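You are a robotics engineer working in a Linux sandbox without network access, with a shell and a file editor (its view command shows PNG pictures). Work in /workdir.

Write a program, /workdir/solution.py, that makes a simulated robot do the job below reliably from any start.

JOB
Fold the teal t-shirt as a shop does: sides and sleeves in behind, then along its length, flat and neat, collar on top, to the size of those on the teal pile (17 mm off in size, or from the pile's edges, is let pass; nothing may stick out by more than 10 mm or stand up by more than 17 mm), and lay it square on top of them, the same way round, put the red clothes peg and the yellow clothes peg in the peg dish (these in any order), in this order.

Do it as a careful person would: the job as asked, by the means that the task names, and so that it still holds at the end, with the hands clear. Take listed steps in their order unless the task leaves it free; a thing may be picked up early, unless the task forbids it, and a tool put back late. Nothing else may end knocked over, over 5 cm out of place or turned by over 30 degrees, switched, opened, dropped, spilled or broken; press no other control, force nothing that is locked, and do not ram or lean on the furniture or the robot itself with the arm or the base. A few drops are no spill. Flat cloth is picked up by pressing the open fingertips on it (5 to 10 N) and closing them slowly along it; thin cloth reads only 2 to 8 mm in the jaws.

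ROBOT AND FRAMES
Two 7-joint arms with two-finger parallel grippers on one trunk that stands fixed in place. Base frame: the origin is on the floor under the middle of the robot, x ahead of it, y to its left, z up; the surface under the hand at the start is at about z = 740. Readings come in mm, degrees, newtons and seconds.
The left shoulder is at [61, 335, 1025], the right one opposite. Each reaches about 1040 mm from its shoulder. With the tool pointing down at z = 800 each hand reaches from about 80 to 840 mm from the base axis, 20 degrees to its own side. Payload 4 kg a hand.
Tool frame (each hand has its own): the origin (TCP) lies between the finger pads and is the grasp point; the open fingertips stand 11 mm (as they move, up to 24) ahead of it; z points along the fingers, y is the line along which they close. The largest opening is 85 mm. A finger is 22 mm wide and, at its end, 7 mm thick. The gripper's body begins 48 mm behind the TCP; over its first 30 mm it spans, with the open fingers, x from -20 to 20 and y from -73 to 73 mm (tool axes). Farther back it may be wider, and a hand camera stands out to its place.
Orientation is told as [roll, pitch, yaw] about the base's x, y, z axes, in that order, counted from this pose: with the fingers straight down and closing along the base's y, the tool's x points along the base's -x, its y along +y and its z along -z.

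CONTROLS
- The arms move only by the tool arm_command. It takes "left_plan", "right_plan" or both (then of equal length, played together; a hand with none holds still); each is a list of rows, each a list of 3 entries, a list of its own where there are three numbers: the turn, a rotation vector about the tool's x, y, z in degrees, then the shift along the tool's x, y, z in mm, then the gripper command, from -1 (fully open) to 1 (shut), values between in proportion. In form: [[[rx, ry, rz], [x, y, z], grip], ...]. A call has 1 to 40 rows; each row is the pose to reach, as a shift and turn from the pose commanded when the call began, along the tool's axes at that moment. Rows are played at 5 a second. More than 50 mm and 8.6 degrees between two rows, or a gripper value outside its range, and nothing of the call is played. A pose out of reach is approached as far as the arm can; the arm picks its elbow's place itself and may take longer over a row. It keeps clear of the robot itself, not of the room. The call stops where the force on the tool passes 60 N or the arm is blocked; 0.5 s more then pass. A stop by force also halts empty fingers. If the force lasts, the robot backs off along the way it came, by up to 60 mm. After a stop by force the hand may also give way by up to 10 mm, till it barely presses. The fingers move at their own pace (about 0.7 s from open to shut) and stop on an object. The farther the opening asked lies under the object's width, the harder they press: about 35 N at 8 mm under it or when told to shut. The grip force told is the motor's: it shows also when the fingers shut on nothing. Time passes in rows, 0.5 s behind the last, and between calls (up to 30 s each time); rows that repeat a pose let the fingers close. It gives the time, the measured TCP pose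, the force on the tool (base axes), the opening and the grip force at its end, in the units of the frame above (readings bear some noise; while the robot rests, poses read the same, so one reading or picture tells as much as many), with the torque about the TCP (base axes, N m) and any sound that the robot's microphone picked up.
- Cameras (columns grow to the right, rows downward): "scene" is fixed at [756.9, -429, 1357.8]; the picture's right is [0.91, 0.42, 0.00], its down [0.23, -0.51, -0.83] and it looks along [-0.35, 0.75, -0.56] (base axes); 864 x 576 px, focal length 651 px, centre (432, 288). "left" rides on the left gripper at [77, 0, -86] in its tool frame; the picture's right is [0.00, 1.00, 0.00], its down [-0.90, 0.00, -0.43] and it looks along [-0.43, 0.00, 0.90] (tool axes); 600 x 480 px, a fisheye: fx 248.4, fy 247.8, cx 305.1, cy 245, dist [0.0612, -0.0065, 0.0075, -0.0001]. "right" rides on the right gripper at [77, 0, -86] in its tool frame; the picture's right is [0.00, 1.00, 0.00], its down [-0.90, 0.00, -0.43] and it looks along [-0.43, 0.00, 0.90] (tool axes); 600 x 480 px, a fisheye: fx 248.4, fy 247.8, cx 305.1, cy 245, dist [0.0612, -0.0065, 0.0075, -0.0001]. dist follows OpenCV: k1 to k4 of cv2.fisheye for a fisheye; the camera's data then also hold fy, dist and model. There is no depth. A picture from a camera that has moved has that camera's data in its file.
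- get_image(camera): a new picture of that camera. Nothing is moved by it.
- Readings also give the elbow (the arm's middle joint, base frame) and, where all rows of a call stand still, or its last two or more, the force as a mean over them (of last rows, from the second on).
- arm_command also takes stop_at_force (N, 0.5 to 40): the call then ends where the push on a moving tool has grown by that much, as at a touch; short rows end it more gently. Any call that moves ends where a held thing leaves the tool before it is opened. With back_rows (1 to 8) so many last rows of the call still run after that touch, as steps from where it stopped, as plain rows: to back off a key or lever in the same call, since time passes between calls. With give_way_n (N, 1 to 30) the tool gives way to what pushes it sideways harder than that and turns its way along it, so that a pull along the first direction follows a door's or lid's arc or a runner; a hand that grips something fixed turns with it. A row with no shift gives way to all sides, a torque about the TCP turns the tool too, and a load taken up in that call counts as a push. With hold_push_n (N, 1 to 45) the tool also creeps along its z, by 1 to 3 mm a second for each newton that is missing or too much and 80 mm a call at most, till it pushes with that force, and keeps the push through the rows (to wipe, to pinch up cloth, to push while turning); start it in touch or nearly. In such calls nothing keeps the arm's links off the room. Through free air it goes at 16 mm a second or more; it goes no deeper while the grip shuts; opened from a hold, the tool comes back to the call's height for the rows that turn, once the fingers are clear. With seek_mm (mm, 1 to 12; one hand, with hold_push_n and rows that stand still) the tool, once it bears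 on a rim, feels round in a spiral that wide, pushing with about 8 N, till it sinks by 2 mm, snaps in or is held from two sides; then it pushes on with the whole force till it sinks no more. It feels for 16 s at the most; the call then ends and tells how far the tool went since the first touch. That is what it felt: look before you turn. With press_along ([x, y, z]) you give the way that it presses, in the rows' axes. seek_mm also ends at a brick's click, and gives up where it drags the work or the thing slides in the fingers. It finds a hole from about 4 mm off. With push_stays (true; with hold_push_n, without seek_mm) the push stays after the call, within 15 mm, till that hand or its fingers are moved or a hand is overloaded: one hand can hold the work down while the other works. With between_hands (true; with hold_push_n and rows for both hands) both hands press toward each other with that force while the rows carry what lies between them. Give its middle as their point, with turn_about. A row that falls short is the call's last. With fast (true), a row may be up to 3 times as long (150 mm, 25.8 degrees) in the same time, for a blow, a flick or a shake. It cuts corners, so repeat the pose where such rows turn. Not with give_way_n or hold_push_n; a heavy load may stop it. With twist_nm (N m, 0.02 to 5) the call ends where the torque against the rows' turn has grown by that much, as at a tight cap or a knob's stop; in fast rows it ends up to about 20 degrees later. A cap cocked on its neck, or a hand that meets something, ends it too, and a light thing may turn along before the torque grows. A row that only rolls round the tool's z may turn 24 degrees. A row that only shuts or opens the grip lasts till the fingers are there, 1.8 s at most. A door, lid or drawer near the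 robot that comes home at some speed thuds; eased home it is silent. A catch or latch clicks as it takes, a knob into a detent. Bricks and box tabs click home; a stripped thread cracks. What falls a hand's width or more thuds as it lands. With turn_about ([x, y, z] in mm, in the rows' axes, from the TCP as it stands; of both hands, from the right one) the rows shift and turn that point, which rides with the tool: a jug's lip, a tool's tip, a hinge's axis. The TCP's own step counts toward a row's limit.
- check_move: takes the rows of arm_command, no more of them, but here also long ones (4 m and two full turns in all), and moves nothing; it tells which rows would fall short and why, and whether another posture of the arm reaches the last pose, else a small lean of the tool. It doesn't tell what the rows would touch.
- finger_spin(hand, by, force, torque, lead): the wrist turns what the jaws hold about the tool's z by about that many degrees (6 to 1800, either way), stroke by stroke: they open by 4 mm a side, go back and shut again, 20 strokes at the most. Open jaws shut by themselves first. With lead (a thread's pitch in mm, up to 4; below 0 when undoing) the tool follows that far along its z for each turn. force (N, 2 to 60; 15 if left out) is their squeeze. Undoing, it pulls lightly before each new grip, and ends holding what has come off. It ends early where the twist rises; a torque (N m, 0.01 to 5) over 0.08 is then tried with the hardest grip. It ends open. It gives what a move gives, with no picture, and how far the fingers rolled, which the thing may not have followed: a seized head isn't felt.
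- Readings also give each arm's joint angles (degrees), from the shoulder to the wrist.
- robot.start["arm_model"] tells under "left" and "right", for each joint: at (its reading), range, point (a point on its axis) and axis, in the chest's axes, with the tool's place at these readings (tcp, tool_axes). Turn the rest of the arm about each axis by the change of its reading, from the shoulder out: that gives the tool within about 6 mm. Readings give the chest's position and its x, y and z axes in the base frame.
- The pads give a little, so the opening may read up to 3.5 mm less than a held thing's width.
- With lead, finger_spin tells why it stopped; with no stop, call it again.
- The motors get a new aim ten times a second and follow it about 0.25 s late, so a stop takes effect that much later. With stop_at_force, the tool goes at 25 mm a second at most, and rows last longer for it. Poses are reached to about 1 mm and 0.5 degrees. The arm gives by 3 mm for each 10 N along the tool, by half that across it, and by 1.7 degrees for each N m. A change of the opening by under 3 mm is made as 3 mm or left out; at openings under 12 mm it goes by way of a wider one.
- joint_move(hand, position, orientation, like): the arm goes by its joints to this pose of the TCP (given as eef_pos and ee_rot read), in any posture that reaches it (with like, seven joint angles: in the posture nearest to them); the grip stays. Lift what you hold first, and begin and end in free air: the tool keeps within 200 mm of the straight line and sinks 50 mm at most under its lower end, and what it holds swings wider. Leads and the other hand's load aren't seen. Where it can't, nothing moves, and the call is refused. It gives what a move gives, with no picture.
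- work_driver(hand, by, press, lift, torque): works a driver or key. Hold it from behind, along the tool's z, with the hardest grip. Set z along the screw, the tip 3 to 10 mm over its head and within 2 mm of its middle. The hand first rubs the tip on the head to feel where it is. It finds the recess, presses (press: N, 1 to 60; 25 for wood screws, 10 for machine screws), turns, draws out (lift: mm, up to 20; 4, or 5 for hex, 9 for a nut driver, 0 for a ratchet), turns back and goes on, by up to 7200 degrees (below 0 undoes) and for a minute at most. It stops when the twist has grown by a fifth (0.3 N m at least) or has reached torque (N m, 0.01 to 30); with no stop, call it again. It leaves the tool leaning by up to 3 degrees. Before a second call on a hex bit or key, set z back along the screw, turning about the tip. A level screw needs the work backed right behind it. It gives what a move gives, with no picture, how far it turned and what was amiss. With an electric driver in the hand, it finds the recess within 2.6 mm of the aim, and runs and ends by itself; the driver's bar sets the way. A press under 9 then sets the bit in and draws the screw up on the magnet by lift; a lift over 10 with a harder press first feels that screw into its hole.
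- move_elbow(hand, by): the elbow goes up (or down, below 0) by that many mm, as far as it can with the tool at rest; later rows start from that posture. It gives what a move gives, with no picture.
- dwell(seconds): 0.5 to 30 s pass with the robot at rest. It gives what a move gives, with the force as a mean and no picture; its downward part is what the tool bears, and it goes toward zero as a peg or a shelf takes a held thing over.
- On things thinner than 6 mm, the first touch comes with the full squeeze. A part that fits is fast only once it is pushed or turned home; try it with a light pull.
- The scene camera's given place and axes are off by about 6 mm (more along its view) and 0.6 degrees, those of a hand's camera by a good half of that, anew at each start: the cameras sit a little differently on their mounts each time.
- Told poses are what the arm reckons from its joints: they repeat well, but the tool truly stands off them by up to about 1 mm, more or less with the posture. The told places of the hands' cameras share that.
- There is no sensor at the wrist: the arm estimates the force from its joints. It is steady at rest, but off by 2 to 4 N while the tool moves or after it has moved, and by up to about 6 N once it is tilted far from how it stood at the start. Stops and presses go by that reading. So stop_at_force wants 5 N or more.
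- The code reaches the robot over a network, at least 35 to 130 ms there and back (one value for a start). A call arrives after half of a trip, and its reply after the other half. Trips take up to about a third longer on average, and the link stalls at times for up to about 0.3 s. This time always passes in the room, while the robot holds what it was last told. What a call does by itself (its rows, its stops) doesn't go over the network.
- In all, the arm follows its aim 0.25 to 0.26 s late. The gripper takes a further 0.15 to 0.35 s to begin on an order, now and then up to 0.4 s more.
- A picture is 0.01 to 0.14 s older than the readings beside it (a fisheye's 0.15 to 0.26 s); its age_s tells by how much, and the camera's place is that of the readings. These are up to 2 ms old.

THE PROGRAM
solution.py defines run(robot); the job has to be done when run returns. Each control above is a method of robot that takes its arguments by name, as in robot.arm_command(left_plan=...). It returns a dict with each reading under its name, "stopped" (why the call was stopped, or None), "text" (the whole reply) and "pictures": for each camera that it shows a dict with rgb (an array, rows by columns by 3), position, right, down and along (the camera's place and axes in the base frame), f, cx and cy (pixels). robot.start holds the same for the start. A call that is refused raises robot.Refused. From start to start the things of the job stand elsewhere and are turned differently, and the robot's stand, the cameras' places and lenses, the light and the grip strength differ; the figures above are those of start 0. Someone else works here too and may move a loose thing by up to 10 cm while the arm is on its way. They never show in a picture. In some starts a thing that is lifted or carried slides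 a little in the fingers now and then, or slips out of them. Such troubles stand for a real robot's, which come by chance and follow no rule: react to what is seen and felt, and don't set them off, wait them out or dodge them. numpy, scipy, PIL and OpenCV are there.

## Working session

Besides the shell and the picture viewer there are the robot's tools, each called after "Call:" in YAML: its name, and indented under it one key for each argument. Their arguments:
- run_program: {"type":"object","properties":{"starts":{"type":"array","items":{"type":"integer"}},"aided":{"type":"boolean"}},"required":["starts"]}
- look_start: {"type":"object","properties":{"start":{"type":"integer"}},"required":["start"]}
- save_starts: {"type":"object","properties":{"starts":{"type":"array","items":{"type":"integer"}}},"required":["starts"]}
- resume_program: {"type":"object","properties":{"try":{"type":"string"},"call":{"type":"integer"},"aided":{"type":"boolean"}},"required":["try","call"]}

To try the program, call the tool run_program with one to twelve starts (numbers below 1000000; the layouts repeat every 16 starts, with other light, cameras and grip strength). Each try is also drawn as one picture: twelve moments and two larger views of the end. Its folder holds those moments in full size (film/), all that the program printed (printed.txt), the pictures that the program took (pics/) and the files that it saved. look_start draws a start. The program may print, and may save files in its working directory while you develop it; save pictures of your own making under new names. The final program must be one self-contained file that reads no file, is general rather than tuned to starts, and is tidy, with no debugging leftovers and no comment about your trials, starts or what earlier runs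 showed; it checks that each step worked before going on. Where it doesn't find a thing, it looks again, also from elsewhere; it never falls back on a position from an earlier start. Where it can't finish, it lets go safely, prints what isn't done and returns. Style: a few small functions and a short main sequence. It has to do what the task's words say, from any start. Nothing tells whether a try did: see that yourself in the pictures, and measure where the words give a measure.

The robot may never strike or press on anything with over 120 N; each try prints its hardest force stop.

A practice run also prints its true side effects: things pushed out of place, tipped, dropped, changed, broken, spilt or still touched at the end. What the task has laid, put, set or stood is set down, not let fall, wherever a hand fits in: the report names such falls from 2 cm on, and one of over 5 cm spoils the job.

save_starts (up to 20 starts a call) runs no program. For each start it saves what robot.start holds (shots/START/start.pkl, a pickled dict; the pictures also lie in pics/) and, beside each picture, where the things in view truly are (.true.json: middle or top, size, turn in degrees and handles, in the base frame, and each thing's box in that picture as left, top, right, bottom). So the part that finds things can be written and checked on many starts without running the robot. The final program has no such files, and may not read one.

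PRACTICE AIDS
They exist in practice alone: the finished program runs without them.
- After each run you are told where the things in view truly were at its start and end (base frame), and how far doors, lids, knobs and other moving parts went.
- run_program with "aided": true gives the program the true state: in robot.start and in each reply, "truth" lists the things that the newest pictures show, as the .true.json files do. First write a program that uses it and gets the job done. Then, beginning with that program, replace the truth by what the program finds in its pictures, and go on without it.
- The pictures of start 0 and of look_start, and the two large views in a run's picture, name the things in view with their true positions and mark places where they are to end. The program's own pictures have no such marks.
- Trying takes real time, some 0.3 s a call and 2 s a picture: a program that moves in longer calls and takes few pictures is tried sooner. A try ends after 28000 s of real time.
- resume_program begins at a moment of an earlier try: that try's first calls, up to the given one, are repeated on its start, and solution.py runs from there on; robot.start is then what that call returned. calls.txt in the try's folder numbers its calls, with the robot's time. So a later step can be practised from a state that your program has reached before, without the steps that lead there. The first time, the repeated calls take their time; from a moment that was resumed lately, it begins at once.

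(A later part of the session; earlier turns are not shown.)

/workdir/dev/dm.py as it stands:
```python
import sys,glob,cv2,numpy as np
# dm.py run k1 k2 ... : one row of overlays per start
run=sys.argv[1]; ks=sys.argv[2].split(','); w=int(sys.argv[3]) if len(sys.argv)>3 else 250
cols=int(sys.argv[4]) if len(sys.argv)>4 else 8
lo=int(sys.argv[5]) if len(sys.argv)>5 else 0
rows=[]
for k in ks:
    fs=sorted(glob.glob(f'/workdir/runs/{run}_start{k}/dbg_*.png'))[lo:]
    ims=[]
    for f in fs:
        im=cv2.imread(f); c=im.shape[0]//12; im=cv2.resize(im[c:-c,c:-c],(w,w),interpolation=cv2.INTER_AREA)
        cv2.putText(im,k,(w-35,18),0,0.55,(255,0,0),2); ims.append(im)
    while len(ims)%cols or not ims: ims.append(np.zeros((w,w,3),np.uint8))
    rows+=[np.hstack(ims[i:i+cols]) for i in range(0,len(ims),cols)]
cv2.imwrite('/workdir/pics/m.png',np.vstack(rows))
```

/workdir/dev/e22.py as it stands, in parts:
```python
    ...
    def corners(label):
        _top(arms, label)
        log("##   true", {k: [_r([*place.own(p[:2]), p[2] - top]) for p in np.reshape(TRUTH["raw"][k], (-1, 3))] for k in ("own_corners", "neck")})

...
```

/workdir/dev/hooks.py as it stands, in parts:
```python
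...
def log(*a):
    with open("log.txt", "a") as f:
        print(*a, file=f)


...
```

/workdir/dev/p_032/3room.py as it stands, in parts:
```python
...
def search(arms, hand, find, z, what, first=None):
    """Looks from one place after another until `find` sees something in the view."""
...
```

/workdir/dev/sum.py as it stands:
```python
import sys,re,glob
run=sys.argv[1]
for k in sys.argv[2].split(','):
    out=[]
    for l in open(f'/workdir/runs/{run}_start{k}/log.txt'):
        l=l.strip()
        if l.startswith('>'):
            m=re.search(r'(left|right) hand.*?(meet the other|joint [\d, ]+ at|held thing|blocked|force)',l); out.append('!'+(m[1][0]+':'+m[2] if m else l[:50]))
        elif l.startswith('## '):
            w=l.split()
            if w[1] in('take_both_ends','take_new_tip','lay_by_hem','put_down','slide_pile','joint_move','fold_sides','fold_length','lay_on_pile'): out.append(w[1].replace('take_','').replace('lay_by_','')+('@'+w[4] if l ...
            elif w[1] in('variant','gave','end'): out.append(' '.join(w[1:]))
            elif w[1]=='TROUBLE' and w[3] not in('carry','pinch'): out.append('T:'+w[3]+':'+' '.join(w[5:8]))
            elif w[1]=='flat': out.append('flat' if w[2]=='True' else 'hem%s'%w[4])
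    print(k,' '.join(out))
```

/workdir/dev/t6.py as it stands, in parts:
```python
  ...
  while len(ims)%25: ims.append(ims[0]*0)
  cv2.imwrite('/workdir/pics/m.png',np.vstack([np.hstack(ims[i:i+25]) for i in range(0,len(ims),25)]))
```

Call:
run_program:
  starts: [32,33,34,35,36,37,38,39,43,44,46,47]
  aided: true

```text
start 32: the program ran to its end; ended at 438 s after 174 calls; force stops 0; side effects: none; picture: runs/035_start32/film.png
truly, at the start (base frame, mm): teal t-shirt middle [601.0, -22.0, 766.0], its own corners (two of the hem, then the upper outer ends) [[615.0, -34.0, 741.0], [604.0, 31.0, 741.0], [597.0, 73.0, 745.0], [636.0, -114.0, 741.0]], the middle of its top edge [642.0, 86.0, 741.0], 24% lying open; clothes peg middle [497.0, 387.0, 747.0], turned -79.0 degrees; dish top [694.0, 419.0, 747.0], turned -52.0 degrees; clothes peg middle [419.0, 441.0, 747.0], turned 128.0 degrees; peg dish middle [694.0, 419.0, 761.0], turned -52.0 degrees
truly, at the end (base frame, mm): teal t-shirt middle [567.0, -321.0, 814.0], its own corners (two of the hem, then the upper outer ends) [[660.0, -306.0, 810.0], [638.0, -375.0, 810.0], [614.0, -381.0, 814.0], [607.0, -313.0, 807.0]], the middle of its top edge [682.0, -357.0, 803.0], 28% lying open; clothes peg middle [696.0, 399.0, 754.0], turned 4.0 degrees; dish top [696.0, 412.0, 747.0], turned -52.0 degrees; clothes peg middle [695.0, 426.0, 754.0], turned -179.0 degrees; folded teal t-shirt middle [571.0, -325.0, 792.0], turned -113.0 degrees; folded teal t-shirt middle [576.0, -321.0, 771.0], turned -112.0 degrees; folded teal t-shirt middle [568.0, -323.0, 750.0], turned -115.0 degrees; peg dish middle [696.0, 412.0, 761.0], turned -52.0 degrees

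start 33: the program ran to its end; ended at 521 s after 180 calls; force stops 0; side effects: none; picture: runs/035_start33/film.png
truly, at the start (base frame, mm): teal t-shirt middle [646.0, -252.0, 766.0], its own corners (two of the hem, then the upper outer ends) [[665.0, -251.0, 741.0], [611.0, -212.0, 741.0], [576.0, -188.0, 745.0], [736.0, -292.0, 741.0]], the middle of its top edge [599.0, -147.0, 741.0], 24% lying open; clothes peg middle [550.0, -60.0, 747.0], turned -25.0 degrees; dish top [741.0, 118.0, 747.0], turned -108.0 degrees; clothes peg middle [525.0, 164.0, 747.0], turned -98.0 degrees; folded teal t-shirt middle [616.0, -579.0, 792.0], turned -71.0 degrees; peg dish middle [741.0, 118.0, 761.0], turned -108.0 degrees
truly, at the end (base frame, mm): teal t-shirt middle [507.0, -93.0, 752.0], its own corners (two of the hem, then the upper outer ends) [[443.0, -335.0, 742.0], [520.0, -82.0, 753.0], [574.0, -12.0, 741.0], [417.0, 15.0, 763.0]], the middle of its top edge [624.0, 23.0, 752.0], 36% lying open; clothes peg middle [622.0, 230.0, 747.0], turned 0.0 degrees; dish top [741.0, 118.0, 747.0], turned -108.0 degrees; clothes peg middle [525.0, 164.0, 747.0], turned -98.0 degrees

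start 34: the program ran to its end; ended at 387 s after 162 calls; force stops 0; side effects: none; picture: runs/035_start34/film.png
truly, at the start (base frame, mm): teal t-shirt middle [566.0, 77.0, 766.0], its own corners (two of the hem, then the upper outer ends) [[585.0, 78.0, 741.0], [531.0, 117.0, 741.0], [497.0, 142.0, 745.0], [656.0, 36.0, 741.0]], the middle of its top edge [520.0, 182.0, 741.0], 24% lying open; clothes peg middle [453.0, 376.0, 747.0], turned 45.0 degrees; dish top [643.0, 417.0, 747.0], turned -53.0 degrees; clothes peg middle [417.0, 499.0, 747.0], turned 130.0 degrees; peg dish middle [643.0, 417.0, 761.0], turned -53.0 degrees
truly, at the end (base frame, mm): teal t-shirt middle [668.0, -274.0, 813.0], its own corners (two of the hem, then the upper outer ends) [[748.0, -171.0, 795.0], [744.0, -325.0, 811.0], [705.0, -273.0, 807.0], [681.0, -258.0, 812.0]], the middle of its top edge [786.0, -284.0, 798.0], 30% lying open; clothes peg middle [640.0, 400.0, 754.0], turned -2.0 degrees; dish top [643.0, 416.0, 747.0], turned -53.0 degrees; clothes peg middle [644.0, 430.0, 754.0], turned -179.0 degrees; peg dish middle [643.0, 416.0, 761.0], turned -53.0 degrees; folded teal t-shirt middle [667.0, -279.0, 792.0], turned -92.0 degrees; folded teal t-shirt middle [673.0, -276.0, 771.0], turned -91.0 degrees; folded teal t-shirt middle [667.0, -284.0, 750.0], turned -94.0 degrees

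start 35: the program ran to its end; ended at 466 s after 207 calls; force stops 0; side effects: none; picture: runs/035_start35/film.png
truly, at the start (base frame, mm): teal t-shirt middle [543.0, -102.0, 766.0], its own corners (two of the hem, then the upper outer ends) [[562.0, -107.0, 741.0], [521.0, -54.0, 741.0], [494.0, -21.0, 745.0], [618.0, -167.0, 741.0]], the middle of its top edge [528.0, 12.0, 741.0], 24% lying open; clothes peg middle [462.0, 229.0, 747.0], turned 34.0 degrees; dish top [624.0, 329.0, 747.0], turned -124.0 degrees; clothes peg middle [328.0, 382.0, 747.0], turned -129.0 degrees; peg dish middle [624.0, 329.0, 761.0], turned -124.0 degrees
truly, at the end (base frame, mm): teal t-shirt middle [600.0, -459.0, 813.0], its own corners (two of the hem, then the upper outer ends) [[690.0, -385.0, 808.0], [684.0, -513.0, 809.0], [661.0, -519.0, 812.0], [661.0, -444.0, 815.0]], the middle of its top edge [712.0, -457.0, 793.0], 29% lying open; clothes peg middle [624.0, 313.0, 754.0], turned 1.0 degrees; dish top [625.0, 329.0, 747.0], turned -122.0 degrees; clothes peg middle [627.0, 344.0, 754.0], turned -178.0 degrees; folded teal t-shirt middle [595.0, -460.0, 792.0], turned -91.0 degrees; peg dish middle [625.0, 329.0, 761.0], turned -122.0 degrees

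start 36: the program ran to its end; ended at 565 s after 239 calls; force stops 0; side effects: none; picture: runs/035_start36/film.png
truly, at the start (base frame, mm): teal t-shirt middle [549.0, -172.0, 766.0], its own corners (two of the hem, then the upper outer ends) [[568.0, -171.0, 741.0], [516.0, -130.0, 741.0], [483.0, -104.0, 745.0], [638.0, -216.0, 741.0]], the middle of its top edge [507.0, -65.0, 741.0], 24% lying open; clothes peg middle [395.0, 103.0, 747.0], turned 13.0 degrees; dish top [608.0, 227.0, 747.0], turned -107.0 degrees; clothes peg middle [408.0, 193.0, 747.0], turned 41.0 degrees; peg dish middle [608.0, 227.0, 761.0], turned -107.0 degrees; folded teal t-shirt middle [444.0, -521.0, 792.0], turned -103.0 degrees; folded teal t-shirt middle [449.0, -524.0, 771.0], turned -102.0 degrees; folded teal t-shirt middle [442.0, -527.0, 750.0], turned -104.0 degrees
truly, at the end (base frame, mm): teal t-shirt middle [444.0, -519.0, 815.0], its own corners (two of the hem, then the upper outer ends) [[547.0, -471.0, 806.0], [487.0, -623.0, 807.0], [496.0, -574.0, 815.0], [481.0, -496.0, 809.0]], the middle of its top edge [564.0, -545.0, 794.0], 29% lying open; clothes peg middle [608.0, 208.0, 754.0], turned 2.0 degrees; dish top [609.0, 225.0, 747.0], turned -108.0 degrees; clothes peg middle [610.0, 235.0, 754.0], turned -3.0 degrees; folded teal t-shirt middle [444.0, -521.0, 792.0], turned -103.0 degrees; folded teal t-shirt middle [449.0, -524.0, 771.0], turned -102.0 degrees; folded teal t-shirt middle [442.0, -527.0, 750.0], turned -104.0 degrees; peg dish middle [609.0, 225.0, 761.0], turned -108.0 degrees

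start 37: the program ran to its end; ended at 419 s after 176 calls; force stops 0; side effects: none; picture: runs/035_start37/film.png
truly, at the start (base frame, mm): teal t-shirt middle [416.0, 34.0, 766.0], its own corners (two of the hem, then the upper outer ends) [[433.0, 27.0, 741.0], [403.0, 86.0, 741.0], [384.0, 123.0, 745.0], [478.0, -43.0, 741.0]], the middle of its top edge [423.0, 149.0, 741.0], 24% lying open; clothes peg middle [282.0, 321.0, 747.0], turned 61.0 degrees; dish top [422.0, 362.0, 747.0], turned -57.0 degrees; clothes peg middle [311.0, 523.0, 747.0], turned -28.0 degrees; peg dish middle [422.0, 362.0, 761.0], turned -57.0 degrees
truly, at the end (base frame, mm): teal t-shirt middle [424.0, -356.0, 814.0], its own corners (two of the hem, then the upper outer ends) [[536.0, -303.0, 815.0], [471.0, -421.0, 810.0], [497.0, -384.0, 806.0], [436.0, -364.0, 816.0]], the middle of its top edge [538.0, -399.0, 794.0], 30% lying open; clothes peg middle [422.0, 345.0, 754.0], turned 3.0 degrees; dish top [422.0, 361.0, 747.0], turned -57.0 degrees; clothes peg middle [421.0, 375.0, 754.0], turned -4.0 degrees; folded teal t-shirt middle [425.0, -359.0, 792.0], turned -116.0 degrees; folded teal t-shirt middle [430.0, -353.0, 771.0], turned -114.0 degrees; folded teal t-shirt middle [423.0, -356.0, 750.0], turned -117.0 degrees; peg dish middle [422.0, 361.0, 761.0], turned -57.0 degrees

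start 38: the program ran to its end; ended at 567 s after 230 calls; force stops 0; side effects: none; picture: runs/035_start38/film.png
truly, at the start (base frame, mm): teal t-shirt middle [503.0, -181.0, 766.0], its own corners (two of the hem, then the upper outer ends) [[522.0, -179.0, 741.0], [467.0, -141.0, 741.0], [432.0, -118.0, 745.0], [594.0, -219.0, 741.0]], the middle of its top edge [454.0, -77.0, 741.0], 24% lying open; clothes peg middle [417.0, 79.0, 747.0], turned 40.0 degrees; dish top [623.0, 174.0, 747.0], turned -119.0 degrees; clothes peg middle [306.0, 269.0, 747.0], turned -36.0 degrees; peg dish middle [623.0, 174.0, 761.0], turned -119.0 degrees
truly, at the end (base frame, mm): teal t-shirt middle [549.0, -490.0, 815.0], its own corners (two of the hem, then the upper outer ends) [[644.0, -453.0, 805.0], [636.0, -564.0, 818.0], [574.0, -530.0, 813.0], [566.0, -448.0, 811.0]], the middle of its top edge [667.0, -478.0, 804.0], 28% lying open; clothes peg middle [623.0, 155.0, 754.0], turned 0.0 degrees; dish top [624.0, 172.0, 747.0], turned -119.0 degrees; clothes peg middle [624.0, 184.0, 754.0], turned 1.0 degrees; folded teal t-shirt middle [554.0, -492.0, 792.0], turned -86.0 degrees; folded teal t-shirt middle [561.0, -483.0, 771.0], turned -85.0 degrees; folded teal t-shirt middle [557.0, -492.0, 750.0], turned -87.0 degrees; peg dish middle [624.0, 172.0, 761.0], turned -119.0 degrees

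start 39: the program ran to its end; ended at 409 s after 178 calls; force stops 0; side effects: none; picture: runs/035_start39/film.png
truly, at the start (base frame, mm): teal t-shirt middle [392.0, 24.0, 766.0], its own corners (two of the hem, then the upper outer ends) [[411.0, 24.0, 741.0], [358.0, 65.0, 741.0], [324.0, 90.0, 745.0], [481.0, -19.0, 741.0]], the middle of its top edge [348.0, 130.0, 741.0], 24% lying open; clothes peg middle [343.0, 257.0, 747.0], turned 159.0 degrees; dish top [588.0, 356.0, 747.0], turned -92.0 degrees; clothes peg middle [329.0, 536.0, 747.0], turned 33.0 degrees; peg dish middle [588.0, 356.0, 761.0], turned -92.0 degrees
truly, at the end (base frame, mm): teal t-shirt middle [449.0, -361.0, 815.0], its own corners (two of the hem, then the upper outer ends) [[540.0, -321.0, 811.0], [483.0, -472.0, 821.0], [486.0, -381.0, 809.0], [487.0, -331.0, 812.0]], the middle of its top edge [566.0, -370.0, 803.0], 28% lying open; clothes peg middle [589.0, 334.0, 754.0], turned 180.0 degrees; dish top [588.0, 351.0, 747.0], turned -93.0 degrees; clothes peg middle [587.0, 363.0, 754.0], turned 0.0 degrees; folded teal t-shirt middle [453.0, -368.0, 792.0], turned -96.0 degrees; folded teal t-shirt middle [458.0, -368.0, 771.0], turned -95.0 degrees; folded teal t-shirt middle [452.0, -376.0, 750.0], turned -98.0 degrees; peg dish middle [588.0, 351.0, 761.0], turned -93.0 degrees

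start 43: the program ran to its end; ended at 539 s after 178 calls; force stops 0; side effects: none; picture: runs/035_start43/film.png
truly, at the start (base frame, mm): teal t-shirt middle [425.0, -211.0, 766.0], its own corners (two of the hem, then the upper outer ends) [[443.0, -214.0, 741.0], [400.0, -163.0, 741.0], [372.0, -132.0, 745.0], [503.0, -271.0, 741.0]], the middle of its top edge [404.0, -98.0, 741.0], 24% lying open; clothes peg middle [279.0, 66.0, 747.0], turned -66.0 degrees; dish top [484.0, 90.0, 747.0], turned -106.0 degrees; clothes peg middle [384.0, 235.0, 747.0], turned -26.0 degrees; peg dish middle [484.0, 90.0, 761.0], turned -106.0 degrees
truly, at the end (base frame, mm): teal t-shirt middle [391.0, -218.0, 756.0], its own corners (two of the hem, then the upper outer ends) [[537.0, -292.0, 742.0], [375.0, -473.0, 744.0], [475.0, -254.0, 741.0], [373.0, -107.0, 796.0]], the middle of its top edge [339.0, -111.0, 773.0], 33% lying open; clothes peg middle [279.0, 66.0, 747.0], turned -66.0 degrees; dish top [484.0, 90.0, 747.0], turned -106.0 degrees; clothes peg middle [384.0, 235.0, 747.0], turned -26.0 degrees

start 44: the program ran to its end; ended at 650 s after 255 calls; force stops 0; side effects: none; picture: runs/035_start44/film.png
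truly, at the start (base frame, mm): teal t-shirt middle [581.0, -142.0, 766.0], its own corners (two of the hem, then the upper outer ends) [[597.0, -152.0, 741.0], [575.0, -89.0, 741.0], [560.0, -50.0, 745.0], [632.0, -227.0, 741.0]], the middle of its top edge [602.0, -29.0, 741.0], 24% lying open; clothes peg middle [402.0, 134.0, 747.0], turned -125.0 degrees; dish top [653.0, 126.0, 747.0], turned -107.0 degrees; clothes peg middle [373.0, 360.0, 747.0], turned -178.0 degrees; peg dish middle [653.0, 126.0, 761.0], turned -107.0 degrees
truly, at the end (base frame, mm): teal t-shirt middle [589.0, -442.0, 814.0], its own corners (two of the hem, then the upper outer ends) [[646.0, -332.0, 804.0], [683.0, -520.0, 767.0], [663.0, -453.0, 814.0], [647.0, -413.0, 810.0]], the middle of its top edge [703.0, -399.0, 798.0], 32% lying open; clothes peg middle [654.0, 112.0, 754.0], turned 177.0 degrees; dish top [652.0, 124.0, 747.0], turned -108.0 degrees; clothes peg middle [652.0, 138.0, 754.0], turned -180.0 degrees; folded teal t-shirt middle [585.0, -435.0, 792.0], turned -73.0 degrees; folded teal t-shirt middle [594.0, -445.0, 771.0], turned -68.0 degrees; folded teal t-shirt middle [594.0, -450.0, 750.0], turned -69.0 degrees

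start 46: the program ran to its end; ended at 687 s after 277 calls; force stops 0; side effects: none; picture: runs/035_start46/film.png
truly, at the start (base frame, mm): teal t-shirt middle [531.0, -285.0, 766.0], its own corners (two of the hem, then the upper outer ends) [[549.0, -290.0, 741.0], [509.0, -236.0, 741.0], [484.0, -203.0, 745.0], [604.0, -351.0, 741.0]], the middle of its top edge [518.0, -171.0, 741.0], 24% lying open; clothes peg middle [537.0, -11.0, 747.0], turned -150.0 degrees; dish top [623.0, 127.0, 747.0], turned -55.0 degrees; clothes peg middle [300.0, 86.0, 747.0], turned 128.0 degrees; peg dish middle [623.0, 127.0, 761.0], turned -55.0 degrees; folded teal t-shirt middle [488.0, -633.0, 792.0], turned -94.0 degrees; folded teal t-shirt middle [494.0, -631.0, 771.0], turned -93.0 degrees; folded teal t-shirt middle [488.0, -639.0, 750.0], turned -96.0 degrees
truly, at the end (base frame, mm): teal t-shirt middle [480.0, -634.0, 814.0], its own corners (two of the hem, then the upper outer ends) [[565.0, -590.0, 810.0], [566.0, -714.0, 810.0], [528.0, -643.0, 807.0], [525.0, -643.0, 816.0]], the middle of its top edge [593.0, -650.0, 803.0], 30% lying open; clothes peg middle [624.0, 108.0, 754.0], turned 178.0 degrees; dish top [622.0, 125.0, 747.0], turned -55.0 degrees; clothes peg middle [624.0, 140.0, 754.0], turned 177.0 degrees; folded teal t-shirt middle [481.0, -637.0, 792.0], turned -94.0 degrees; folded teal t-shirt middle [486.0, -634.0, 771.0], turned -93.0 degrees; folded teal t-shirt middle [482.0, -630.0, 750.0], turned -93.0 degrees

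start 47: the program ran to its end; ended at 559 s after 239 calls; force stops 0; side effects: none; picture: runs/035_start47/film.png
truly, at the start (base frame, mm): teal t-shirt middle [557.0, -162.0, 766.0], its own corners (two of the hem, then the upper outer ends) [[575.0, -168.0, 741.0], [539.0, -112.0, 741.0], [515.0, -77.0, 745.0], [625.0, -233.0, 741.0]], the middle of its top edge [552.0, -47.0, 741.0], 24% lying open; clothes peg middle [390.0, 31.0, 747.0], turned 24.0 degrees; dish top [689.0, 220.0, 747.0], turned -59.0 degrees; clothes peg middle [472.0, 171.0, 747.0], turned -28.0 degrees; folded teal t-shirt middle [646.0, -441.0, 792.0], turned -62.0 degrees; folded teal t-shirt middle [648.0, -439.0, 771.0], turned -61.0 degrees; peg dish middle [689.0, 220.0, 761.0], turned -59.0 degrees; folded teal t-shirt middle [646.0, -447.0, 750.0], turned -64.0 degrees
truly, at the end (base frame, mm): teal t-shirt middle [518.0, -72.0, 754.0], its own corners (two of the hem, then the upper outer ends) [[407.0, 8.0, 758.0], [447.0, -160.0, 758.0], [519.0, -96.0, 761.0], [457.0, -66.0, 755.0]], the middle of its top edge [396.0, -75.0, 742.0], 31% lying open; clothes peg middle [687.0, 200.0, 754.0], turned -2.0 degrees; dish top [689.0, 216.0, 747.0], turned -61.0 degrees; clothes peg middle [689.0, 229.0, 754.0], turned -2.0 degrees; folded teal t-shirt middle [646.0, -441.0, 792.0], turned -62.0 degrees; folded teal t-shirt middle [648.0, -439.0, 771.0], turned -61.0 degrees; folded teal t-shirt middle [646.0, -447.0, 750.0], turned -64.0 degrees; peg dish middle [689.0, 216.0, 761.0], turned -61.0 degrees
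Not done: the folded t-shirt is not of the pile's size
```

```bash
cd /workdir; cat > dev/fm.py <<'E'
import glob,cv2,numpy as np,sys
# fm.py run k1,k2 [n] [w]: the last n overlays of each start, one row each
run=sys.argv[1]; n=int(sys.argv[3]) if len(sys.argv)>3 else 5; w=int(sys.argv[4]) if len(sys.argv)>4 else 200; per=int(sys.argv[5]) if len(sys.argv)>5 else 2
rows=[]
for k in sys.argv[2].split(','):
    ims=[]
    for f in sorted(glob.glob(f'/workdir/runs/{run}_start{k}/dbg_*.png'))[-n:]:
        im=cv2.imread(f); c=im.shape[0]//5 if im.shape[0]>420 else 50
        im=cv2.resize(im[c:im.shape[0]-c,c:im.shape[0]-c],(w,w),interpolation=cv2.INTER_AREA); cv2.putText(im,k,(w-32,w-6),0,0.5,(255,0,0),2); ims.append(im)
    while len(ims)<n: ims.append(np.zeros((w,w,3),np.uint8))
    rows.append(np.hstack(ims))
while len(rows)%per: rows.append(rows[0]*0)
cv2.imwrite('/workdir/pics/m.png',np.vstack([np.hstack(rows[i:i+per]) for i in range(0,len(rows),per)]))
E
python dev/sum.py 035 32,33,34,35,36,37,38,39,43,44,46,47 | cut -c1-260; python dev/fm.py 035 32,34,35,36,37,38,39,44,46,47 5 190 2
```

```text
32 !r:force both_ends new_tip new_tip hem355 hem@71 flat fold_sides@84 fold_length@112 lay_on_pile@124 put_down end 02:13
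33 !r:force both_ends new_tip new_tip hem370 hem@82 hem@97 hem@107 hem405 hem@122 !l:held thing T:lay_by_hem:cloth was lost put_down !l:joint 6 at both_ends new_tip new_tip new_tip gave up end 02:20
34 !r:force both_ends new_tip hem319 hem@57 flat fold_sides@72 fold_length@100 lay_on_pile@112 put_down end 02:08
35 !r:force both_ends new_tip new_tip hem359 hem@83 flat fold_sides@96 fold_length@124 slide_pile lay_on_pile@146 put_down slide_pile end 02:12
36 !r:force both_ends new_tip new_tip hem333 hem@98 hem@111 hem@121 !l:joint 4 at hem426 hem@136 flat fold_sides@149 fold_length@177 lay_on_pile@189 put_down end 02:17
37 !r:force joint_move both_ends new_tip hem310 hem@73 flat fold_sides@86 fold_length@114 lay_on_pile@126 put_down joint_move !l:force end 02:09
38 !r:force both_ends new_tip hem302 hem@72 hem@87 hem@97 !l:joint 4 at hem392 hem@112 hem412 hem@127 flat fold_sides@140 fold_length@168 lay_on_pile@180 put_down end 02:20
39 !r:force joint_move both_ends new_tip hem315 hem@75 flat fold_sides@88 fold_length@116 lay_on_pile@128 put_down joint_move end 02:09
43 !r:force both_ends new_tip hem311 hem@56 hem@69 hem@79 hem403 hem@94 hem430 hem@109 hem427 hem@126 hem415 both_ends new_tip new_tip gave up end 02:22
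44 !r:force both_ends new_tip new_tip hem340 hem@82 hem@97 hem@107 hem424 hem@122 hem432 hem@137 hem418 hem@152 flat fold_sides@165 fold_length@193 lay_on_pile@205 put_down end 02:24
46 !r:force both_ends !l:held thing new_tip new_tip hem322 hem@100 hem@113 hem@123 hem425 hem@138 hem422 hem@153 flat fold_sides@166 fold_length@194 slide_pile lay_on_pile@216 put_down slide_pile end 02:24
47 !r:force both_ends new_tip new_tip hem219 hem@98 both_ends new_tip hem320 hem@135 hem430 hem@150 flat fold_sides@165 fold_length@193 T:measure_pack:folded t-shirt is T:measure_pack:folded t-shirt is T:fold_and_stack:folded t-shirt is put_down end 02:19
```

View /workdir/pics/m.png

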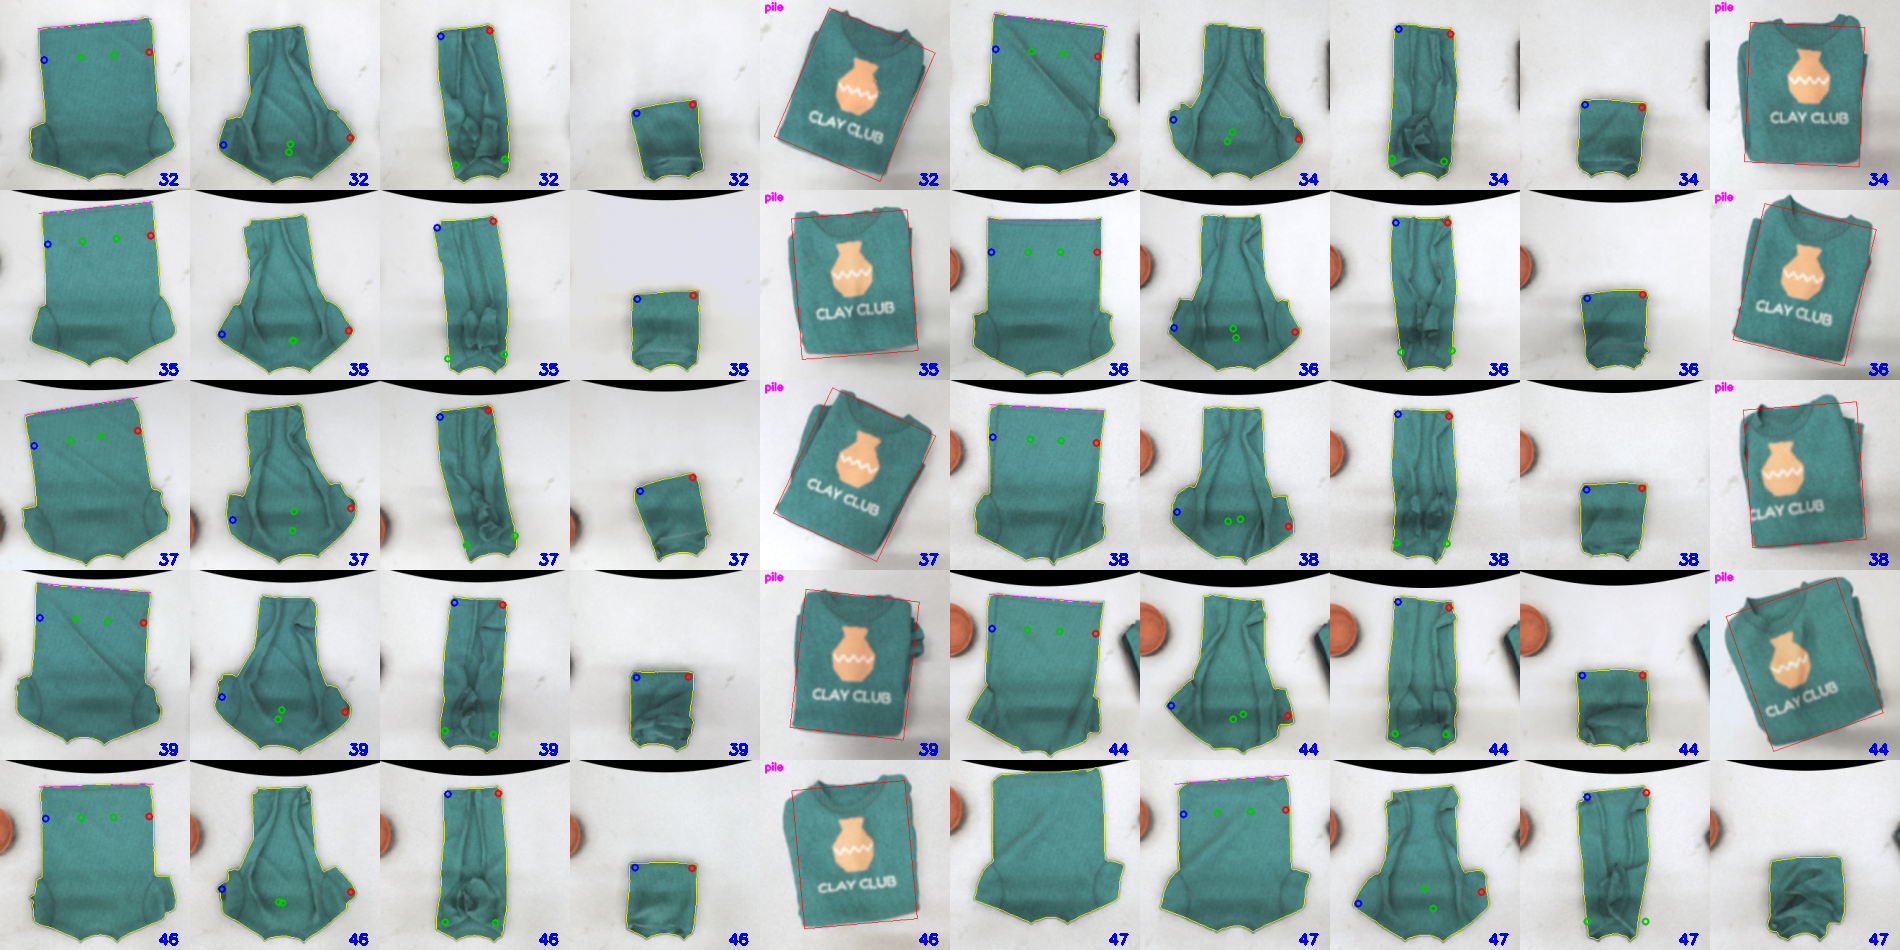

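```bash
cd /workdir; cat > dev/q.py <<'E'
import sys,re
run=sys.argv[1]; pat=sys.argv[3] if len(sys.argv)>3 else r'flat True|folds|pack own|on pile|true|top before pat'
for k in sys.argv[2].split(','):
    print('==',k); last=None
    for l in open(f'/workdir/runs/{run}_start{k}/log.txt'):
        if l.startswith('##') and re.search(pat,l):
            l=l[2:].strip().replace(', ',',').replace("'",'').replace('own_corners','oc').replace('[[','[').replace(']]',']').replace('],[',' ')
            l=re.sub(r'centre.*|pile \[.*|\{corners.*?oc','',l)
            if l!=last: print(l)
            last=l
E
python dev/q.py 035 32,34,35,36,37,38,39,44,46,47
```

```text
== 32
flat True length 432 body [-159,159 -159,159 -159,157] neck [-71,73] chest [-197,206]
folds a [-430,4] edges [-102,104 -187,195 -144,169 -89,95 -76,93 -69,89]
true {oc: [-12,29 -16,-40 -314,-149 -320,189],neck: [-420,0]} top 778.0
folds a [-426,6] edges [-81,76 -86,85 -88,90 -84,95 -74,95 -66,91]
true {oc: [-13,28 -15,8 -358,-38 -324,19],neck: [-421,2]} top 774.0
folds a [-424,-205] edges [-93,76 -89,81 -88,87 -89,92 -89,98 -90,95]
true {oc: [-402,25 -402,-31 -354,-39 -324,19],neck: [-418,2]} top 786.0
pack own a [-213,2] edges [-93,97 -89,97 -86,93 -83,90 -81,89 -83,86] fold skew vs shirt 4.7
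true {oc: [-189,37 -194,-19 -146,-31 -112,24],neck: [-207,15]}
top before pat 836.0 
on pile True print [11,-1] turn 3.7 a [-115,125] edges [-94,86 -91,90 -87,92 -88,96 -84,90] 
true : [77,51 83,-21 64,-36 31,24],neck: [117,13]} top 833.0
== 34
flat True length 423 body [-155,156 -158,151 -162,148] neck [-82,57] chest [-217,190]
folds a [-419,9] edges [-117,104 -197,168 -164,165 -93,94 -77,94 -68,95]
true {oc: [4,55 -17,-35 -269,-186 -278,146],neck: [-406,-8]} top 775.0
folds a [-421,7] edges [-83,86 -87,89 -86,89 -90,90 -79,94 -68,95]
true {oc: [3,55 -23,-20 -300,0 -290,20],neck: [-408,-5]} top 790.0
folds a [-417,-200] edges [-81,88 -86,91 -84,91 -87,91 -89,94 -93,92]
true {oc: [-405,52 -373,-41 -306,-3 -290,19],neck: [-408,-5]} top 782.0
pack own a [-214,3] edges [-94,95 -89,93 -85,92 -83,92 -84,94 -79,91] fold skew vs shirt 1.2
true {oc: [-201,55 -171,-39 -103,-2 -87,20],neck: [-205,-1]}
top before pat 836.0 
on pile False print [25,-5] turn 1.9 a [-109,128] edges [-90,89 -92,96 -89,103 -95,107 -88,92] 
true : [76,110 79,-44 38,7 13,21],neck: [119,-1]} top 834.0
== 35
flat True length 439 body [-157,155 -156,158 -154,164] neck [-59,76] chest [-182,218]
folds a [-434,5] edges [-97,96 -181,194 -133,160 -90,101 -84,99 -77,94]
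true {oc: [-9,48 -13,-15 -333,-138 -326,174],neck: [-417,6]} top 767.0
folds a [-437,3] edges [-70,89 -79,88 -87,86 -89,85 -84,96 -77,92]
true {oc: [-7,48 -16,-10 -353,-42 -356,14],neck: [-419,12]} top 780.0
folds a [-429,-204] edges [-75,104 -82,107 -85,102 -88,101 -89,98 -94,93]
true {oc: [-409,59 -391,-15 -349,-46 -353,10],neck: [-417,9]} top 782.0
pack own a [-222,2] edges [-94,93 -91,97 -90,99 -88,100 -85,104 -79,105] fold skew vs shirt -0.8
true {oc: [-204,55 -185,-18 -142,-49 -147,7],neck: [-210,5]}
top before pat 832.0 
on pile False print [23,3] turn -0.6 a [-108,120] edges [-91,88 -92,95 -92,98 -94,100 -94,95] 
true : [90,76 88,-51 66,-58 64,17],neck: [115,5]} top 833.0
== 36
flat True length 434 body [-158,158 -156,158 -154,160] neck [-69,69] chest [-195,197]
folds a [-423,11] edges [-114,102 -182,184 -150,158 -86,92 -78,94 -74,90]
true {oc: [3,30 -30,-65 -292,-147 -294,154],neck: [-421,-3]} top 774.0
folds a [-423,7] edges [-76,64 -80,74 -86,84 -86,92 -80,94 -74,90]
true {oc: [2,28 -32,-61 -316,-37 -289,20],neck: [-421,-4]} top 784.0
folds a [-419,-201] edges [-84,80 -84,82 -88,84 -88,88 -88,92 -94,92]
true {oc: [-407,25 -380,-84 -315,-38 -287,19],neck: [-420,-3]} top 786.0
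pack own a [-219,3] edges [-93,96 -85,95 -83,94 -81,90 -75,92 -75,91] fold skew vs shirt 3.5
true {oc: [-202,38 -181,-73 -114,-31 -82,24],neck: [-216,11]}
top before pat 837.0 
on pile False print [15,6] turn -0.7 a [-109,131] edges [-85,94 -85,92 -87,100 -93,103 -86,100] 
true : [88,69 64,-92 61,-42 29,30],neck: [121,1]} top 836.0
== 37
flat True length 437 body [-159,159 -159,158 -160,160] neck [-70,70] chest [-196,208]
folds a [-426,7] edges [-104,96 -181,175 -153,169 -92,96 -76,90 -75,81]
true {oc: [-10,27 -36,-71 -274,-159 -288,163],neck: [-415,0]} top 771.0
folds a [-423,5] edges [-87,57 -85,70 -79,81 -80,90 -78,89 -76,81]
true {oc: [-10,27 -37,-71 -322,-21 -290,-5],neck: [-417,-4]} top 796.0
folds a [-420,-192] edges [-85,59 -96,67 -94,78 -93,87 -91,94 -88,83]
true {oc: [-387,9 -350,-70 -321,-22 -287,-4],neck: [-414,-1]} top 784.0
pack own a [-225,3] edges [-88,97 -87,96 -85,93 -82,89 -80,82 -81,78] fold skew vs shirt 5.9
true {oc: [-186,27 -157,-54 -124,-9 -88,4],neck: [-214,21]}
top before pat 839.0 
on pile False print [22,2] turn 1.2 a [-111,121] edges [-82,90 -87,91 -90,97 -94,103 -86,79] 
true : [77,98 68,-36 76,8 12,0],neck: [119,12]} top 836.0
== 38
flat True length 433 body [-159,158 -156,153 -154,147] neck [-51,50] chest [-179,184]
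folds a [-429,2] edges [-100,81 -172,169 -150,157 -85,93 -75,94 -67,96]
true {oc: [-1,20 -24,-45 -302,-148 -288,143],neck: [-418,-14]} top 770.0
folds a [-427,-2] edges [-64,79 -84,77 -95,81 -87,93 -75,93 -67,93]
true {oc: [-1,20 -28,-46 -295,-45 -315,39],neck: [-417,-14]} top 780.0
folds a [-419,-205] edges [-81,83 -86,85 -86,87 -88,89 -92,95 -92,86]
true {oc: [-414,9 -382,-62 -296,-46 -313,38],neck: [-414,-14]} top 785.0
pack own a [-212,3] edges [-91,97 -88,96 -81,95 -76,96 -74,97 -67,93] fold skew vs shirt 4.7
true {oc: [-203,25 -177,-48 -89,-39 -99,46],neck: [-204,2]}
top before pat 840.0 
on pile False print [8,36] turn 2.2 a [-112,122] edges [-86,89 -87,89 -88,96 -94,98 -74,94] 
true : [91,32 75,-78 16,-40 14,43],neck: [112,6]} top 840.0
== 39
flat True length 435 body [-157,160 -158,155 -161,154] neck [-75,58] chest [-212,194]
folds a [-426,4] edges [-107,95 -189,185 -154,183 -91,101 -81,82 -77,79]
true {oc: [-6,35 -81,-77 -274,-172 -295,154],neck: [-416,1]} top 778.0
folds a [-427,2] edges [-78,85 -76,83 -79,85 -81,85 -83,79 -79,77]
true {oc: [-8,14 -82,-74 -317,2 -315,44],neck: [-419,9]} top 790.0
folds a [-423,-201] edges [-76,85 -85,87 -80,87 -80,91 -84,93 -82,90]
true {oc: [-399,26 -365,-84 -329,-7 -313,43],neck: [-417,7]} top 801.0
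pack own a [-220,3] edges [-86,90 -86,90 -80,90 -80,88 -83,91 -75,89] fold skew vs shirt 3.5
true {oc: [-191,32 -164,-80 -124,-5 -104,44],neck: [-211,15]}
top before pat 840.0 
on pile True print [12,5] turn 2.7 a [-112,114] edges [-86,86 -85,88 -88,95 -103,98 -82,93] 
true : [79,57 40,-99 33,-8 28,41],neck: [111,12]} top 838.0
== 44
flat True length 435 body [-158,160 -157,154 -157,153] neck [-65,41] chest [-178,191]
folds a [-430,6] edges [-103,91 -168,180 -143,135 -85,97 -80,94 -72,94]
true {oc: [5,39 -48,-72 -343,-165 -323,158],neck: [-420,4]} top 777.0
folds a [-430,2] edges [-89,95 -92,96 -89,100 -87,99 -78,92 -71,92]
true {oc: [4,39 -48,-72 -341,-32 -351,0],neck: [-419,7]} top 780.0
folds a [-422,-197] edges [-103,91 -98,95 -94,94 -99,96 -95,102 -91,105]
true {oc: [-403,32 -384,-85 -333,-28 -344,-5],neck: [-415,5]} top 796.0
pack own a [-222,2] edges [-98,100 -100,98 -100,95 -93,95 -95,97 -99,97] fold skew vs shirt 2.8
true {oc: [-200,37 -187,-81 -133,-27 -143,-4],neck: [-213,10]}
top before pat 840.0 
on pile False print [12,22] turn -4.3 a [-113,127] edges [-96,93 -102,100 -105,102 -111,106 -110,102] 
true : [92,79 64,-110 68,-40 66,3],neck: [124,-3]} top 841.0
== 46
flat True length 436 body [-154,154 -156,156 -156,157] neck [-64,70] chest [-213,193]
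folds a [-428,6] edges [-100,98 -180,177 -165,157 -84,102 -80,86 -75,85]
true {oc: [-8,22 -39,-62 -310,-197 -290,186],neck: [-418,4]} top 774.0
folds a [-428,4] edges [-76,106 -88,103 -89,95 -88,88 -82,84 -79,81]
true {oc: [-12,20 -14,-22 -330,13 -334,10],neck: [-419,3]} top 771.0
folds a [-422,-206] edges [-76,106 -81,109 -86,107 -86,102 -89,99 -91,99]
true {oc: [-402,43 -407,-19 -327,12 -333,8],neck: [-417,1]} top 778.0
pack own a [-213,1] edges [-96,94 -92,94 -92,96 -92,100 -88,102 -84,100] fold skew vs shirt -1.4
true {oc: [-195,35 -198,-28 -120,5 -125,1],neck: [-209,-8]}
top before pat 837.0 
on pile True print [13,1] turn 0.4 a [-108,120] edges [-93,95 -95,96 -98,101 -96,107 -97,103] 
true : [79,53 89,-71 46,-3 44,-3],neck: [112,-5]} top 838.0
== 47
flat True length 426 body [-156,152 -152,158 -148,166] neck [-57,82] chest [-194,226]
folds a [-427,4] edges [-101,107 -172,204 -164,159 -93,105 -92,100 -96,83]
true {oc: [-19,67 -58,-90 -302,-138 -324,172],neck: [-412,9]} top 775.0
folds a [-425,1] edges [-55,84 -70,88 -88,91 -95,95 -95,96 -98,79]
true {oc: [-16,68 -58,-91 -286,-15 -350,18],neck: [-411,9]} top 787.0
folds a [-423,-191] edges [-53,107 -103,106 -106,104 -106,102 -104,99 -103,95]
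true {oc: [-397,93 -364,-77 -289,-16 -350,17],neck: [-411,10]} top 797.0
```

```bash
cd /workdir; python dev/q.py 035 33,43,44,46,47,38,36 'flat|smooth|hem \[' | cut -c1-120 | grep -v "^top"; python dev/dm.py 035 33,43,44 170 11 1
```

```text
== 33
room near 352 left 350 
hem [736,-149] 4
flat False length 370 body [-160,160 -160,158 -158,159] neck [-186,-155] chest [-192,215]
hem [853,-162] 4
hem [626,-6] 86
hem [859,-175] 8
flat False length 405 body [-161,161 -160,158 -156,160] neck [-72,76] chest [-222,224]
== 43
room near 204 left 388 
hem [634,-255] 357
flat False length 311 body [-156,157 -160,159 -212,164] neck [186,236] chest [-231,239]
hem [747,-233] 0
hem [564,-84] 87
hem [798,-253] 9
flat False length 403 body [-161,158 -158,162 -157,205] neck [-63,81] chest [-193,250]
hem [818,-259] 2
flat False length 430 body [-157,157 -159,159 -159,159] neck [-70,74] chest [-200,210]
hem [812,-262] 6
flat False length 427 body [-155,157 -160,160 -161,161] neck [-76,65] chest [-204,225]
hem [810,-295] -3
flat False length 415 body [-152,151 -156,155 -170,154] neck [-84,50] chest [-213,205]
== 44
room near 250 left 482 
hem [660,-140] 358
flat False length 340 body [-155,159 -159,157 -159,157] neck [-218,-174] chest [-222,235]
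hem [790,-138] 4
hem [563,19] 88
hem [812,-142] 8
flat False length 424 body [-159,159 -160,162 -148,161] neck [-64,79] chest [-185,209]
hem [804,-156] 2
flat False length 432 body [-158,157 -158,159 -155,163] neck [-62,70] chest [-194,203]
hem [817,-173] 0
flat False length 418 body [-156,154 -156,158 -150,158] neck [-70,64] chest [-184,188]
hem [748,-129] -4
flat True length 435 body [-158,160 -157,154 -157,153] neck [-65,41] chest [-178,191]
pat_flat t=584 call 213 02:22
== 46
room near 256 left 340 
hem [635,-192] 354
flat False length 322 body [-158,159 -159,157 -155,155] neck [186,226] chest [-190,227]
hem [773,-146] -4
hem [568,-4] 88
hem [781,-159] 4
flat False length 425 body [-144,147 -152,149 -155,151] neck [-66,83] chest [-198,224]
hem [809,-178] 6
flat False length 422 body [-157,154 -158,159 -152,160] neck [-66,81] chest [-191,231]
hem [758,-157] 2
flat True length 436 body [-154,154 -156,156 -156,157] neck [-64,70] chest [-213,193]
pat_flat t=592 call 224 02:22
== 47
room near 298 left 486 
hem [358,-65] 178
flat False length 219 body [-173,179 -169,165 -155,137] neck [-153,123] chest [0,0]
hem [667,-67] 0
flat False length 320 body [-154,158 -160,160 -158,164] neck [-242,252] chest [-246,252]
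hem [810,-90] 4
flat False length 430 body [-159,157 -156,159 -153,161] neck [-62,75] chest [-180,203]
hem [807,-66] 4
flat True length 426 body [-156,152 -152,158 -148,166] neck [-57,82] chest [-194,226]
== 38
room near 206 left 432 
hem [631,-139] 357
flat False length 302 body [-154,157 -158,159 -192,174] neck [76,250] chest [-169,251]
hem [803,-118] 10
hem [570,35] 87
hem [812,-124] 2
flat False length 392 body [-147,156 -152,144 -146,128] neck [-82,54] chest [-222,194]
hem [819,-149] 0
flat False length 412 body [-157,153 -153,153 -149,155] neck [-67,67] chest [-175,201]
hem [751,-115] -3
flat True length 433 body [-159,158 -156,153 -154,147] neck [-51,50] chest [-179,184]
pat_flat t=501 call 188 02:19
== 36
room near 248 left 436 
hem [655,-97] 354
flat False length 333 body [-156,156 -161,158 -159,156] neck [184,220] chest [-213,228]
hem [779,-68] 4
hem [571,92] 88
hem [837,-55] -6
flat False length 426 body [-162,164 -162,160 -160,152] neck [-71,45] chest [-247,209]
hem [745,-58] 0
flat True length 434 body [-158,158 -156,158 -154,160] neck [-69,69] chest [-195,197]
pat_flat t=500 call 197 02:16
```

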